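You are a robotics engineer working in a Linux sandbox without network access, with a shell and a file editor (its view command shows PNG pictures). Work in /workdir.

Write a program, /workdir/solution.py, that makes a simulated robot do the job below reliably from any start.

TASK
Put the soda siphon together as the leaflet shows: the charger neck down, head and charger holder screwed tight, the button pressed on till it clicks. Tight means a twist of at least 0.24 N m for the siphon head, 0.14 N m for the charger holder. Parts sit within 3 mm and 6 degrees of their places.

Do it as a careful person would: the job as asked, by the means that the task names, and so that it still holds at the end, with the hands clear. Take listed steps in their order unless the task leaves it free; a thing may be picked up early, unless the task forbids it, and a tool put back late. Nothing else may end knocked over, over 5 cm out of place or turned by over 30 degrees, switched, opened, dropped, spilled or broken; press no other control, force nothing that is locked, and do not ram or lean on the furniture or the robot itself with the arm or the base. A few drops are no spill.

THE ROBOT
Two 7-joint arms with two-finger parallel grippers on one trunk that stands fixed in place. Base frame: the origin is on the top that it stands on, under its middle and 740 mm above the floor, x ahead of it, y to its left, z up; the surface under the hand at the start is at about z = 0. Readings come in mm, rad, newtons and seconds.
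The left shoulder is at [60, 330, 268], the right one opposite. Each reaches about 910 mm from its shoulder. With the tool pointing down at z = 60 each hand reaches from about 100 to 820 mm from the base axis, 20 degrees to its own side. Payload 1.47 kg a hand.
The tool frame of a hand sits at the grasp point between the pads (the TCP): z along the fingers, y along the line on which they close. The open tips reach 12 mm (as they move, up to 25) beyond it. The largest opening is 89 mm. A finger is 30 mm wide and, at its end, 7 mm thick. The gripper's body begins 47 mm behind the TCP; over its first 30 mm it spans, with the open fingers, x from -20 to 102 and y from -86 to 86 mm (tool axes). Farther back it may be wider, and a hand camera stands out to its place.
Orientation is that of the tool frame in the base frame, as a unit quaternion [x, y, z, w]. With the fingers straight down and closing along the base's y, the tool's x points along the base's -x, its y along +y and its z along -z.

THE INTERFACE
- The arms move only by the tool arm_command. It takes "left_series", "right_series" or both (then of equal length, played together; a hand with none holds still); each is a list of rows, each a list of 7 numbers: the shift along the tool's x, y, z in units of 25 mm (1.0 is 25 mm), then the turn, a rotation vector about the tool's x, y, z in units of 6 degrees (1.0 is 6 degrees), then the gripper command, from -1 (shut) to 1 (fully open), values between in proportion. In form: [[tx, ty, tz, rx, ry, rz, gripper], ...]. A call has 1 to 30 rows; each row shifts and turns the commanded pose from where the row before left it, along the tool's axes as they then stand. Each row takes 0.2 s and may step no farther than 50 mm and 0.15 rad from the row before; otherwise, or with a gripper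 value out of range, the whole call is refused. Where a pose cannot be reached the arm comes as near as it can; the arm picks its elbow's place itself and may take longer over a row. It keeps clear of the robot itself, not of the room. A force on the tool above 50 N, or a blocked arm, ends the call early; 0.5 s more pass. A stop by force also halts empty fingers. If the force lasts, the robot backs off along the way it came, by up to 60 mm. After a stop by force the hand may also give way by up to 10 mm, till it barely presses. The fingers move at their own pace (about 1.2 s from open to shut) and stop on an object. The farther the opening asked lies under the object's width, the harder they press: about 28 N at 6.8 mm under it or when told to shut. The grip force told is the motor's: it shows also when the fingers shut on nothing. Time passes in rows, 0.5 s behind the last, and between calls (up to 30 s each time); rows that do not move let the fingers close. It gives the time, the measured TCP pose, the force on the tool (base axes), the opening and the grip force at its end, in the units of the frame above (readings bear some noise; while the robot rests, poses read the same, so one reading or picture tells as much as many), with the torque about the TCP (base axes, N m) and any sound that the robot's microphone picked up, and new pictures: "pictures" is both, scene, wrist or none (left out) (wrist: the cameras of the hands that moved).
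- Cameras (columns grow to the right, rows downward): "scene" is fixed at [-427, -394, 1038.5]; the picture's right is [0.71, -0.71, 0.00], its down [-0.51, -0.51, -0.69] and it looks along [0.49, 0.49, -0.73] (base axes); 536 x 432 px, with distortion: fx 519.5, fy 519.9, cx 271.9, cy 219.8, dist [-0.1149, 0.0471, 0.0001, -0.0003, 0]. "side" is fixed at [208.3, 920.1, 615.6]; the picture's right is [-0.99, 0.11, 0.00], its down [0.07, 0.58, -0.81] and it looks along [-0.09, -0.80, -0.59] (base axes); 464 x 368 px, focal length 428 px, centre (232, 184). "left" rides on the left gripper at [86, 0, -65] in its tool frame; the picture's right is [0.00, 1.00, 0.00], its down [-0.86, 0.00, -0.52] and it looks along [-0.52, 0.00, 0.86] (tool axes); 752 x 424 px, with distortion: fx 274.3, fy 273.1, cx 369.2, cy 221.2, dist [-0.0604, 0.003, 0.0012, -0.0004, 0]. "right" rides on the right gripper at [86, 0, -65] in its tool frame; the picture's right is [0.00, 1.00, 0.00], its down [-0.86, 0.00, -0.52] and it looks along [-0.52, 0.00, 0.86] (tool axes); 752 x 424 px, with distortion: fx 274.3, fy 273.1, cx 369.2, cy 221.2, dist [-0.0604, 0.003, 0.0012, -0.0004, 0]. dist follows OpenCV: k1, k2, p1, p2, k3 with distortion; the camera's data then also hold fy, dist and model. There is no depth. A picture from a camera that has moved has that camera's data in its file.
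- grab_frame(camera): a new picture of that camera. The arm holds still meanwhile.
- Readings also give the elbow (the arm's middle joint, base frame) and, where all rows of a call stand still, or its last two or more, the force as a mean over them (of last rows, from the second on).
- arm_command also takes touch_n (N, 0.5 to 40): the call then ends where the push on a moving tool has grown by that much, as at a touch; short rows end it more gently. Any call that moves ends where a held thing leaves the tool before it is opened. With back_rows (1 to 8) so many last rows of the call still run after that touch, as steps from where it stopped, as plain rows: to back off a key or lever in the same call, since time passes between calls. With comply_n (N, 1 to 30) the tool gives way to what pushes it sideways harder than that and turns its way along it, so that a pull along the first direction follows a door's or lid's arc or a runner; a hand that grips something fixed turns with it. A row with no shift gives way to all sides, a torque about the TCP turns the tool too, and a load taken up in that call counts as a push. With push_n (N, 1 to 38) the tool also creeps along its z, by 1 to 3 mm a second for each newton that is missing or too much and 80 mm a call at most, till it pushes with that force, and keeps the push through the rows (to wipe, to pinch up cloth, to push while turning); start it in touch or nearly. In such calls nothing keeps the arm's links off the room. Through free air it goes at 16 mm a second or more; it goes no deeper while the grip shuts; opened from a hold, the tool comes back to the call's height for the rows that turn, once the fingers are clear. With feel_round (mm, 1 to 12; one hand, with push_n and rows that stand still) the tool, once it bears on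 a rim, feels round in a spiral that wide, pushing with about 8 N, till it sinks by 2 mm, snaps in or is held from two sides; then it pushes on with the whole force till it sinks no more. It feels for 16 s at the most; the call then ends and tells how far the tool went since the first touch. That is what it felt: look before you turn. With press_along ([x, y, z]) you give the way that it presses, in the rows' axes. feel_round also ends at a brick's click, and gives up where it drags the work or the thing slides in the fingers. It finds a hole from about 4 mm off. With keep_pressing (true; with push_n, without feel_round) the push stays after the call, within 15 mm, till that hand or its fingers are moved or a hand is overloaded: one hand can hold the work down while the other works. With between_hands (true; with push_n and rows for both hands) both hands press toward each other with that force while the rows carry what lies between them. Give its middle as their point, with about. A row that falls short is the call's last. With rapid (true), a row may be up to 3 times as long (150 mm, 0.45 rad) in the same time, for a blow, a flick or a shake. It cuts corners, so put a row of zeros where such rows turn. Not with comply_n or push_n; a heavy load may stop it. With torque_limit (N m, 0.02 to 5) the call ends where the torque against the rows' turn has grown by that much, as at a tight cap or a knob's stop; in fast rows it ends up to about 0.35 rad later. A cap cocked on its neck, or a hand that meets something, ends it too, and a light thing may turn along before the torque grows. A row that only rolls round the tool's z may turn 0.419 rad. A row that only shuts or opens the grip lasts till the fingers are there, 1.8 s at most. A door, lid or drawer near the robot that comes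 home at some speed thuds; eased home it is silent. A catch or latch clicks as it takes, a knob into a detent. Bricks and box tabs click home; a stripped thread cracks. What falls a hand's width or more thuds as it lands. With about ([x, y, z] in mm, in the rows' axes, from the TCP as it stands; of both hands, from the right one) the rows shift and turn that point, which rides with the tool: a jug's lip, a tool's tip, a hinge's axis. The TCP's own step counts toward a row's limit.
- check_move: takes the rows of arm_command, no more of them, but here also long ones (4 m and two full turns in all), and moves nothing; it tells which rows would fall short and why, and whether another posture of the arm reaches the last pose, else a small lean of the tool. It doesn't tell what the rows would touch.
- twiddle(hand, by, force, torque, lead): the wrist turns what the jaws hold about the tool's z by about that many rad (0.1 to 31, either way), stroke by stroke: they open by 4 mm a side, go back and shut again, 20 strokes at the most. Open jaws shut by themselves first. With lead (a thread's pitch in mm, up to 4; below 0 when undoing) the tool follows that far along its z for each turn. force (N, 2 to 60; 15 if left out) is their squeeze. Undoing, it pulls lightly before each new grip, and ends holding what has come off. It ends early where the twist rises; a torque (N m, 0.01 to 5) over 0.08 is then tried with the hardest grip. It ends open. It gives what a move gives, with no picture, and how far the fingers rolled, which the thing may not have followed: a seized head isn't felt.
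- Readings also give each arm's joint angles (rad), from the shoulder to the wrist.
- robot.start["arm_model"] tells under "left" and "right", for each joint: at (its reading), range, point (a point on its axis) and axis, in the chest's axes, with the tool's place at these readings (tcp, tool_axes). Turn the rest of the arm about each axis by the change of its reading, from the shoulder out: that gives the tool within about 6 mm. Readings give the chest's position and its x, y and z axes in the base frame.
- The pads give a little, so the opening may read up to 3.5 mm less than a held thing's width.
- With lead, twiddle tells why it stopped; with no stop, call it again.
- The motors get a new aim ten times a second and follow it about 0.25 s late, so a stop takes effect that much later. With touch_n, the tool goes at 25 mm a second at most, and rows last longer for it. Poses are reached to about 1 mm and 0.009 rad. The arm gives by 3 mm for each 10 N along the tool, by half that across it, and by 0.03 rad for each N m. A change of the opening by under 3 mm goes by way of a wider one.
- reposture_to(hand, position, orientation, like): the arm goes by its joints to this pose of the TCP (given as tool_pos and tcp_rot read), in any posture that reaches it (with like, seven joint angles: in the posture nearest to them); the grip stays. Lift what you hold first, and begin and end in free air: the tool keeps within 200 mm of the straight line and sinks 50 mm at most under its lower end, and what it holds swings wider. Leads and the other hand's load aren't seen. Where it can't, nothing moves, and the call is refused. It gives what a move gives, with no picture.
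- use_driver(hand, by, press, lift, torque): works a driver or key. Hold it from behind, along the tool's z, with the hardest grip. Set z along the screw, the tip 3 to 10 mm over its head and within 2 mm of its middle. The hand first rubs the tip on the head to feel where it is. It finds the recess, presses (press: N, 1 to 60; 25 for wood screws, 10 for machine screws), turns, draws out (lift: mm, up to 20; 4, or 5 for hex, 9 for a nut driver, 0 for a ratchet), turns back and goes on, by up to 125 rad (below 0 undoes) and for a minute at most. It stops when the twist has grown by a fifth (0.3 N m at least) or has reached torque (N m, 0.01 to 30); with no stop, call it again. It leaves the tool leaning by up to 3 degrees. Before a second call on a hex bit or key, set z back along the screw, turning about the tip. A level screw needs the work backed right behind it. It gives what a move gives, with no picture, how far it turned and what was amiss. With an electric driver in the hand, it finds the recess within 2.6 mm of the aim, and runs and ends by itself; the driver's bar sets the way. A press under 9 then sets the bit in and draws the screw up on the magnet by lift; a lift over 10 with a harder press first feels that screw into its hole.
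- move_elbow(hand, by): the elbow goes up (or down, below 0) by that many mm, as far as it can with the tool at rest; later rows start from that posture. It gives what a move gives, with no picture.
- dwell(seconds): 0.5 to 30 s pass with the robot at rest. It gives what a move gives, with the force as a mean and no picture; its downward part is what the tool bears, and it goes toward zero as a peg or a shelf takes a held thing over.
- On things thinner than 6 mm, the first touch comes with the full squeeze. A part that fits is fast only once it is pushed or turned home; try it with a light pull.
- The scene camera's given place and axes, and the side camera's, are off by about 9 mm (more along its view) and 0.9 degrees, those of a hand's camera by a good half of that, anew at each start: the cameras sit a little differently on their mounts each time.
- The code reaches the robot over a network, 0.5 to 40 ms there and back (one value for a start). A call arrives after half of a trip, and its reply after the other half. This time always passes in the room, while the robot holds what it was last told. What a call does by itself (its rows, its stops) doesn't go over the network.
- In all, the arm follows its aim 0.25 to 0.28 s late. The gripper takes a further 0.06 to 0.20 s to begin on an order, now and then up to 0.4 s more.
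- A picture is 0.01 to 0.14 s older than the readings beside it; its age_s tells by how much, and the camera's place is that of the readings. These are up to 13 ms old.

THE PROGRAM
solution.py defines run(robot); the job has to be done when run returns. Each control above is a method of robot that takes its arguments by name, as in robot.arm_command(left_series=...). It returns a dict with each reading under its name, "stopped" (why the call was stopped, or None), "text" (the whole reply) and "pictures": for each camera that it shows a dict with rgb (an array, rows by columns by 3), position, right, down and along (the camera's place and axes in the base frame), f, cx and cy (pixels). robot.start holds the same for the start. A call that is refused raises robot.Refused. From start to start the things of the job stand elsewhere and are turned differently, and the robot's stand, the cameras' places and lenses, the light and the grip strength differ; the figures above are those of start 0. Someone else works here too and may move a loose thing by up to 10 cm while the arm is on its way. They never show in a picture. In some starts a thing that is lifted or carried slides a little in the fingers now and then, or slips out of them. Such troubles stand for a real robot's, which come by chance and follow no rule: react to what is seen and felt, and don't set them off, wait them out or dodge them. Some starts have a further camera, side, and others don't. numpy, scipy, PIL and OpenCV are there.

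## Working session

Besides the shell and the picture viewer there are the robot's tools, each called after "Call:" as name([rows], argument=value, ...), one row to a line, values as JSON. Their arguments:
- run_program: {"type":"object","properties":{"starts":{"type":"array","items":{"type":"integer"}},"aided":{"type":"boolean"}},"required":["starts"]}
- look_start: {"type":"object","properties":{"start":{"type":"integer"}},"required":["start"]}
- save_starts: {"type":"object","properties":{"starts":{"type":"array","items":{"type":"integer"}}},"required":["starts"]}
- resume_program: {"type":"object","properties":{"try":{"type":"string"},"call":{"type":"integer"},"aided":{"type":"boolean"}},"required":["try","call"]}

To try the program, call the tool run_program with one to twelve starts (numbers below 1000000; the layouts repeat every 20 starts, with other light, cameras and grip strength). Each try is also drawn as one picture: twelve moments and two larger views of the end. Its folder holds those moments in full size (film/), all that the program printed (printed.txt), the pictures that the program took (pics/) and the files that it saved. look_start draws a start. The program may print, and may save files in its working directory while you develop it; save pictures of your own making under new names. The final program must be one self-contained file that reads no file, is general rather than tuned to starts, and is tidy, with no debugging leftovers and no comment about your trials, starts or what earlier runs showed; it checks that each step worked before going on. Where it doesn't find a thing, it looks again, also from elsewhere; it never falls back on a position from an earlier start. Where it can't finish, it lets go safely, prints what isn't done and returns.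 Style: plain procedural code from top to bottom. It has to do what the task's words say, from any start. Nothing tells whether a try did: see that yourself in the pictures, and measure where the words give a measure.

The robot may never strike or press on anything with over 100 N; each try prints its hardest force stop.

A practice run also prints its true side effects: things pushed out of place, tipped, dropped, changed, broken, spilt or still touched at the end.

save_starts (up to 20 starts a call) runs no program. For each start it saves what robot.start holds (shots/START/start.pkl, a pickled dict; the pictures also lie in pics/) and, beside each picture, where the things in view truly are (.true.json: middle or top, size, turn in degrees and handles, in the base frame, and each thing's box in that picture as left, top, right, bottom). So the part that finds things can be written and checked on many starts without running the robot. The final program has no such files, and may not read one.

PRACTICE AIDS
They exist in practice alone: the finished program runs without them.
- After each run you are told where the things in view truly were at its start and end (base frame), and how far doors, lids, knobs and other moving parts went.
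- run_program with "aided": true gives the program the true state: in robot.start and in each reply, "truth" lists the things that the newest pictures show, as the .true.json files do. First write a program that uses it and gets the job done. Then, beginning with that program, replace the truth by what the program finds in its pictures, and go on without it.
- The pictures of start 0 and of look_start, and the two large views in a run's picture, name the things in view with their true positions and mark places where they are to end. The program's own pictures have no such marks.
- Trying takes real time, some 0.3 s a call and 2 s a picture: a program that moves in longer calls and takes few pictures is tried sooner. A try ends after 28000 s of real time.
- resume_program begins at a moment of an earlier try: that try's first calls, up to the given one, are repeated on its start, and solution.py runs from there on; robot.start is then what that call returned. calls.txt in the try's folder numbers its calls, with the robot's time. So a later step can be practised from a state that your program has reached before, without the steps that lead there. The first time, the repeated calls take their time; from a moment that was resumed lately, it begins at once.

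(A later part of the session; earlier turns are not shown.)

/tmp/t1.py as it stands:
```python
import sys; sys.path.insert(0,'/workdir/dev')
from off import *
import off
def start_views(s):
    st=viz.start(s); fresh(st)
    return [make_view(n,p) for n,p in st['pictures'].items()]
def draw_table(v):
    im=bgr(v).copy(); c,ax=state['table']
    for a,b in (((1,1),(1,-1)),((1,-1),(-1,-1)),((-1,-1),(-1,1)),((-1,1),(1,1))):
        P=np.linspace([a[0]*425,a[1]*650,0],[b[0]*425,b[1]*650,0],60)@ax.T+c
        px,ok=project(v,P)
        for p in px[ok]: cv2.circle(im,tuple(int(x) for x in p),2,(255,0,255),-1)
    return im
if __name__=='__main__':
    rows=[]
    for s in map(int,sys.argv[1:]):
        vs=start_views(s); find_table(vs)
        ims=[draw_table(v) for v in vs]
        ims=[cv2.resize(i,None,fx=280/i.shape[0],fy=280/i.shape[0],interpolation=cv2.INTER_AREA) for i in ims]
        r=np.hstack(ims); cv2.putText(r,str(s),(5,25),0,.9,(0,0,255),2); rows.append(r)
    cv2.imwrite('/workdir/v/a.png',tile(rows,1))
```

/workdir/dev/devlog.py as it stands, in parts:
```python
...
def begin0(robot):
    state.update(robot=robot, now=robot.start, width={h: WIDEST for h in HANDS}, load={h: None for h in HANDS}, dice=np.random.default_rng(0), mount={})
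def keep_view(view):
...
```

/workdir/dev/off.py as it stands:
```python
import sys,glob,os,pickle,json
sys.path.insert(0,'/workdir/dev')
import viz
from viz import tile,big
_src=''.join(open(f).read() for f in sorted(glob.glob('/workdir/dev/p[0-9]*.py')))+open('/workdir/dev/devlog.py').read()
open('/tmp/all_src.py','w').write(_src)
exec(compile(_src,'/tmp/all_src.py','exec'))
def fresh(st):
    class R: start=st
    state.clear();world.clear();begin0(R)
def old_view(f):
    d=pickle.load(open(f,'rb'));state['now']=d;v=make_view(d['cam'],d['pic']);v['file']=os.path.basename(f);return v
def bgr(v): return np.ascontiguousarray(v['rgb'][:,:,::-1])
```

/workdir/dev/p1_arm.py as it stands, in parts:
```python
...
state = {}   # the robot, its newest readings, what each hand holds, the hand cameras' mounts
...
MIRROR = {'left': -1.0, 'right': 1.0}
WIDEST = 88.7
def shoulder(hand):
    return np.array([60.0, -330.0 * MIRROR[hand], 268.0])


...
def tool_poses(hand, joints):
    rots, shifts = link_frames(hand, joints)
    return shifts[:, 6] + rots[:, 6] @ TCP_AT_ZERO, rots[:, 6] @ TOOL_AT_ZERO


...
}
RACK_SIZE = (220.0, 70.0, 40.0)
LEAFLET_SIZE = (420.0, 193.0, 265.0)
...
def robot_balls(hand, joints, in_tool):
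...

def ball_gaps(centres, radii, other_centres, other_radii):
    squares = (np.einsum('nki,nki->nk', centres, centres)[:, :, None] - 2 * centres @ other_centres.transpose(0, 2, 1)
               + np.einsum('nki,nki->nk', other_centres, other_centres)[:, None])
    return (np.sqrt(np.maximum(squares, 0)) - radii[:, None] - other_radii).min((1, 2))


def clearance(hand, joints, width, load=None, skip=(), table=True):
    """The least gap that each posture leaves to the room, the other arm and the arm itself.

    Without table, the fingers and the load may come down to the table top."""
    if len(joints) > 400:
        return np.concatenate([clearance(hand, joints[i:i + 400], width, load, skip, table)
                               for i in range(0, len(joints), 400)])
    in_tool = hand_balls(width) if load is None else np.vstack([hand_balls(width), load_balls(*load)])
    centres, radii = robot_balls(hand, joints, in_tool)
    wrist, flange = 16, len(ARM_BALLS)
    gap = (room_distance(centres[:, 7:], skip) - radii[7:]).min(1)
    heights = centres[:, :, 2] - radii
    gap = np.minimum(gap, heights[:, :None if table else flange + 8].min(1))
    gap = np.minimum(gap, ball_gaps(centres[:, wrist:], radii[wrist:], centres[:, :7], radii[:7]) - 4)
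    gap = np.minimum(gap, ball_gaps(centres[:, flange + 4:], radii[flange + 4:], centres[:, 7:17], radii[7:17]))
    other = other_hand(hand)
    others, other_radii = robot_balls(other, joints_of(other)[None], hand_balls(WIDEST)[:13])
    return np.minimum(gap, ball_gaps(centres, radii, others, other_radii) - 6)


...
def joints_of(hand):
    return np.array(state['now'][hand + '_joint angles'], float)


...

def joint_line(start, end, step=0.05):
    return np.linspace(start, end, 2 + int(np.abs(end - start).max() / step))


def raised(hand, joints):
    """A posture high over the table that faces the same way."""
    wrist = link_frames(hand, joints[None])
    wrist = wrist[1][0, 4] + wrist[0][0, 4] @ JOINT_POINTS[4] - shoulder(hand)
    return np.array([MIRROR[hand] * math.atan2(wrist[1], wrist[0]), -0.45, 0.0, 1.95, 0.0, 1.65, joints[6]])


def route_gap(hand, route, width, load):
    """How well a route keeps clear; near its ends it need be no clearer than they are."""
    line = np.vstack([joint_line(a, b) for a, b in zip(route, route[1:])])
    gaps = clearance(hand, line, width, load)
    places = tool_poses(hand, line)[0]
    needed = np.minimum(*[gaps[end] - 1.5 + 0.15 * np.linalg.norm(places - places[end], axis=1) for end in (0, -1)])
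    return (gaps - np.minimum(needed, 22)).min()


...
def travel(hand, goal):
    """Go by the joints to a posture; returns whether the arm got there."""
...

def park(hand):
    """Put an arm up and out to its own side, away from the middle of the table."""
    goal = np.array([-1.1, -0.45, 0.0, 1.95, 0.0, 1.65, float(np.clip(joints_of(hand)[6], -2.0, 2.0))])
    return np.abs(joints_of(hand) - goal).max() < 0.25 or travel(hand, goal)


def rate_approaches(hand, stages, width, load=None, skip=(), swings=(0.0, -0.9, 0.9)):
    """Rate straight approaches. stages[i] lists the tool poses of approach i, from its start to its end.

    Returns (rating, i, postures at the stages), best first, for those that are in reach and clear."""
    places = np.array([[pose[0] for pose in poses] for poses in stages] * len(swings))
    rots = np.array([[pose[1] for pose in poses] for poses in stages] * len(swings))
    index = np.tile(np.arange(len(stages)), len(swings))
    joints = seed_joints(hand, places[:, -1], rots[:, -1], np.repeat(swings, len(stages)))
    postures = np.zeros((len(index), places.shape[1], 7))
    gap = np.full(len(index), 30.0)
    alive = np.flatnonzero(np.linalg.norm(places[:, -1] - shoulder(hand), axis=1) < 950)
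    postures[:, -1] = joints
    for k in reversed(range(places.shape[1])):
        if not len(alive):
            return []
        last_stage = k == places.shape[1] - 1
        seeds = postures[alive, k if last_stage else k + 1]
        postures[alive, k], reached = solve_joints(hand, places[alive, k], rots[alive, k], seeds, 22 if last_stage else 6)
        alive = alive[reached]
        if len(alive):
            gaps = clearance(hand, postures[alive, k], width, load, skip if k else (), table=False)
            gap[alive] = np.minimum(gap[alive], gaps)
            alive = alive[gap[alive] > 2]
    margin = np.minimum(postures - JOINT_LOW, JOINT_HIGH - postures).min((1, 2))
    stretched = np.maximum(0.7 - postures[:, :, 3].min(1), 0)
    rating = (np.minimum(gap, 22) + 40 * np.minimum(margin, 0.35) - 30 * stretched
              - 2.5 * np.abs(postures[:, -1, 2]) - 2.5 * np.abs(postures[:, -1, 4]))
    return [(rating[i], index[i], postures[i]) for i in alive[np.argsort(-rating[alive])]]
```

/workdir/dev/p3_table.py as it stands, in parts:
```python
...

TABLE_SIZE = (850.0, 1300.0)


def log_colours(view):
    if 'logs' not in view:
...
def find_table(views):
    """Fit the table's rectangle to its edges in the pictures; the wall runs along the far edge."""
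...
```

View /workdir/v/a.png

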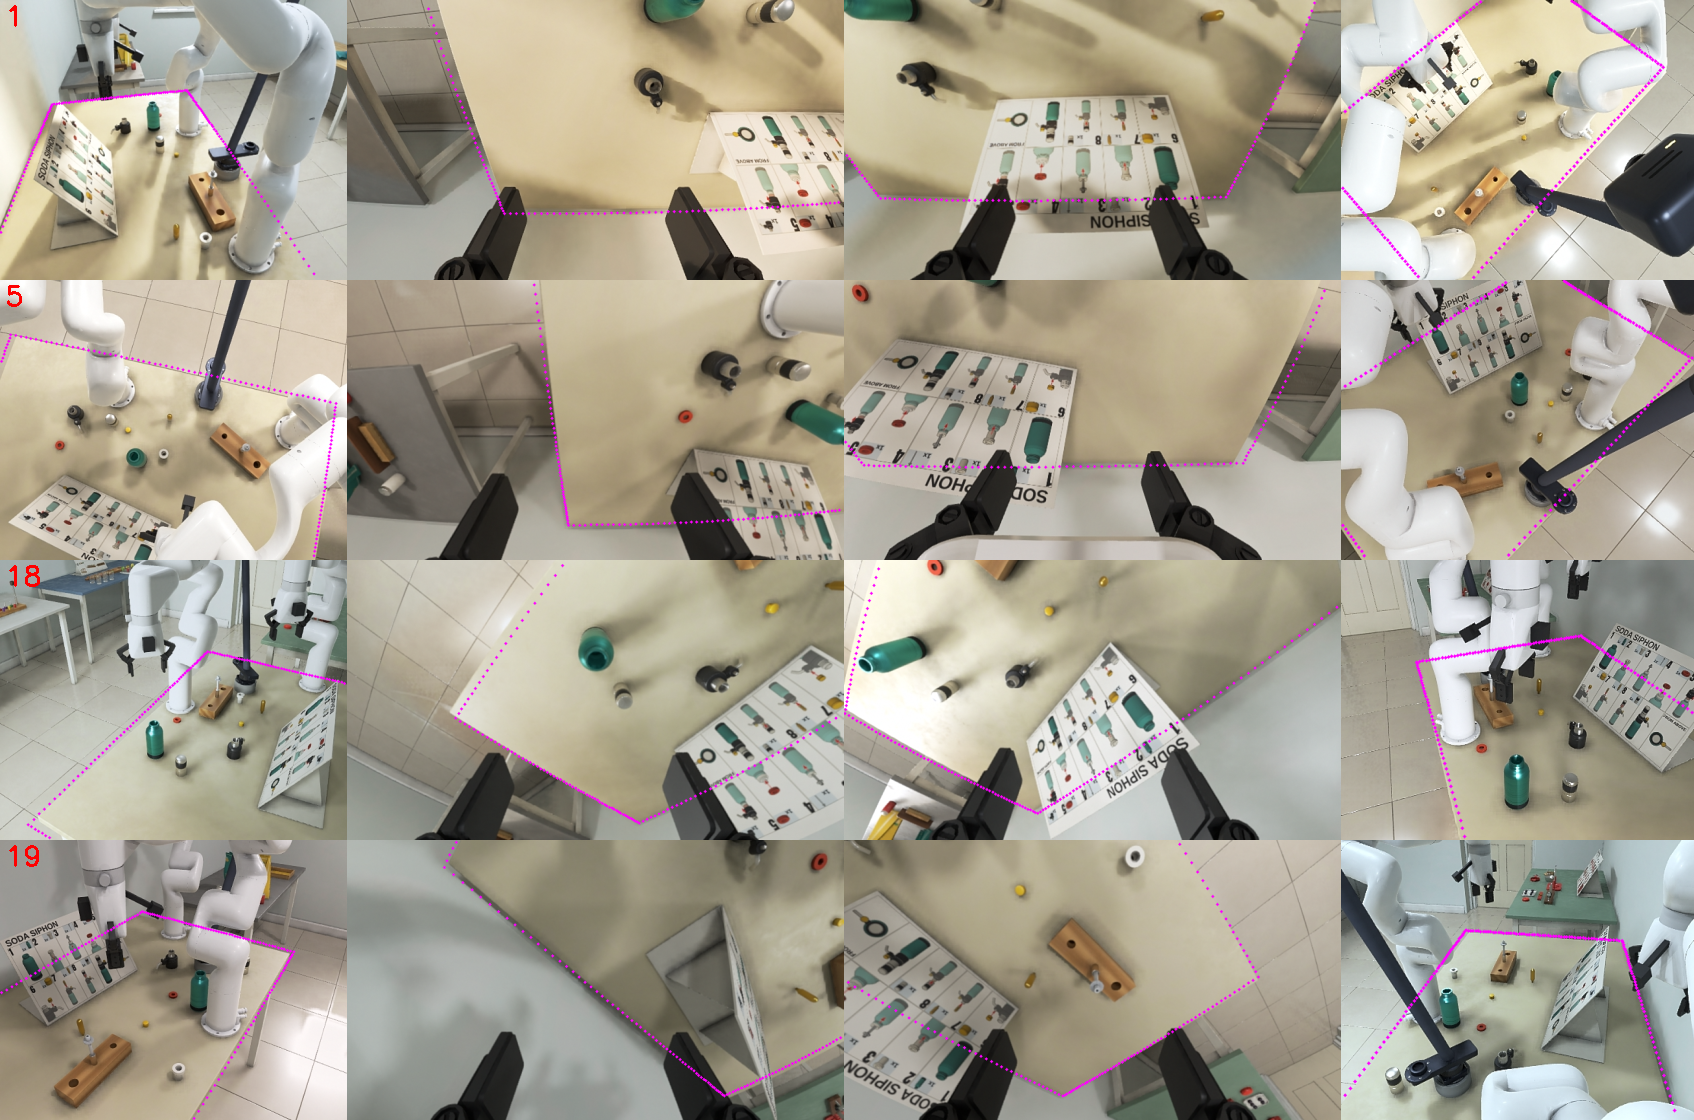

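```bash
cd /workdir && python - <<'E'
s=open('dev/p1_arm.py').read()

s=s.replace('''    heights = centres[:, :, 2] - radii
    gap = np.minimum(gap, heights[:, :None if table else flange + 8].min(1))
''','''    heights = centres[:, 7:, 2] - radii[7:] - state['keep above']
    gap = np.minimum(gap, heights[:, :None if table else flange + 1].min(1))
    gap = np.minimum(gap, (wall_distance(centres) - radii).min(1))
    gap = np.minimum(gap, np.hypot(*(centres[:, 20, :2] - shoulder(hand)[:2]).T) - 40)
''')
s=s.replace('''def ball_gaps(''','''def wall_distance(points):
    """The wall runs along the table's far edge."""
    centre, axes = state['table']
    return TABLE_SIZE[0] / 2 - 10 - (points - centre) @ axes[:, 0]


def on_table(points, margin):
    centre, axes = state['table']
    return (np.abs((points - centre) @ axes)[..., :2] < np.array(TABLE_SIZE) / 2 - margin).all(-1)


def ball_gaps(''')
s=s.replace("RACK_SIZE = (","TABLE_SIZE = (850.0, 1300.0)\nRACK_SIZE = (")
a=s.index('def raised('); b=s.index('def route_gap(')
s=s[:a]+'''def raised(hand, joints):
    """A posture high over the table that faces the same way."""
    wrist = robot_balls(hand, joints[None], np.zeros((0, 4)))[0][0, 20] - shoulder(hand)
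    return np.array([MIRROR[hand] * math.atan2(wrist[1], wrist[0]), *FOLDS[0], joints[6]])


'''+s[b:]
s=s.replace('''def joint_line(''','''# joints 2 to 6 of an arm that is drawn up, loosely and tightly
FOLDS = [(-0.45, 0.0, 1.95, 0.0, 1.65), (-0.8, 0.0, 2.2, 0.0, 1.6)]


def joint_line(''')
a=s.index('def park('); b=s.index('def rate_approaches(')
s=s[:a]+'''def park(hand):
    """Draw an arm up and turn it out to its own side, as far as the wall allows."""
    roll = float(np.clip(joints_of(hand)[6], -2.0, 2.0))
    goals = np.array([[bearing, *fold, roll] for bearing in np.arange(-1.1, 1.0, 0.25) for fold in FOLDS])
    goals = goals[clearance(hand, goals, WIDEST) > 24]
    goals = goals[np.argsort(goals[:, 0] < joints_of(hand)[0] - 0.1 if False else np.zeros(len(goals)), kind='stable')]
    return any(np.abs(joints_of(hand) - goal).max() < 0.2 or travel(hand, goal) for goal in goals[:8])


'''.replace("    goals = goals[np.argsort(goals[:, 0] < joints_of(hand)[0] - 0.1 if False else np.zeros(len(goals)), kind='stable')]\n","")+s[b:]
open('dev/p1_arm.py','w').write(s)
s=open('dev/p3_table.py').read().replace("TABLE_SIZE = (850.0, 1300.0)\n\n\n","")
open('dev/p3_table.py','w').write(s)
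s=open('dev/devlog.py').read().replace("mount={})","mount={}); state['keep above'] = 0.0")
open('dev/devlog.py','w').write(s)
E
cat > /tmp/t5.py <<'E'
from t1 import *
vs=start_views(6); find_table(vs)
for f in ((-0.45,0,1.95,0,1.65),(-0.8,0,2.2,0,1.6),(-0.9,0,2.1,0,1.8),(-0.7,0,2.2,0,1.6),(-0.9,0,2.3,0,1.7),(-1.0,0,2.2,0,1.9)):
    q=np.array([[b,*f,0] for b in np.arange(-1.1,1,.25)]); p,r=tool_poses('right',q[4:5]); c=robot_balls('right',q[4:5],np.zeros((0,4)))[0][0]
    print(f,p[0]-shoulder('right')*[1,1,0],r[0][:,2],c[20]-shoulder('right')*[1,1,0],clearance('right',q,WIDEST))
E
cd /tmp; python t5.py
```

```text
(-0.45, 0, 1.95, 0, 1.65) [328.26 -32.94 408.77] [-0.01  0.   -1.  ] [254.21 -30.53 655.7 ] [-196.71 -215.84 -208.49 -175.12 -117.8   -40.1    30.01   89.85   82.93]
(-0.8, 0, 2.2, 0, 1.6) [259.5  -26.04 410.78] [ 0.14 -0.01 -0.99] [149.55 -20.03 643.89] [-118.49 -133.94 -128.01 -101.05  -54.76    8.01   59.14  103.09   71.43]
(-0.9, 0, 2.1, 0, 1.8) [203.31 -20.4  453.99] [ 0.14 -0.01 -0.99] [ 93.36 -14.39 687.1 ] [-64.63 -77.56 -72.59 -50.06 -11.35  41.13  54.46  54.46  54.46]
(-0.7, 0, 2.2, 0, 1.6) [272.39 -27.33 384.03] [ 0.04 -0.   -1.  ] [186.14 -23.7  626.95] [-139.27 -155.7  -149.39 -120.73  -71.51   -4.77   51.91   98.49   74.51]
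(-0.9, 0, 2.3, 0, 1.7) [212.59 -21.33 382.42] [ 0.04 -0.   -1.  ] [126.35 -17.7  625.34] [-81.96 -95.7  -90.43 -66.47 -25.32  30.47  74.01  87.58  68.56]
(-1.0, 0, 2.2, 0, 1.9) [158.36 -15.89 423.4 ] [ 0.04 -0.   -1.  ] [ 72.11 -12.26 666.33] [-29.98 -41.28 -36.94 -17.25  16.58  33.15  33.15  33.15  33.15]
```

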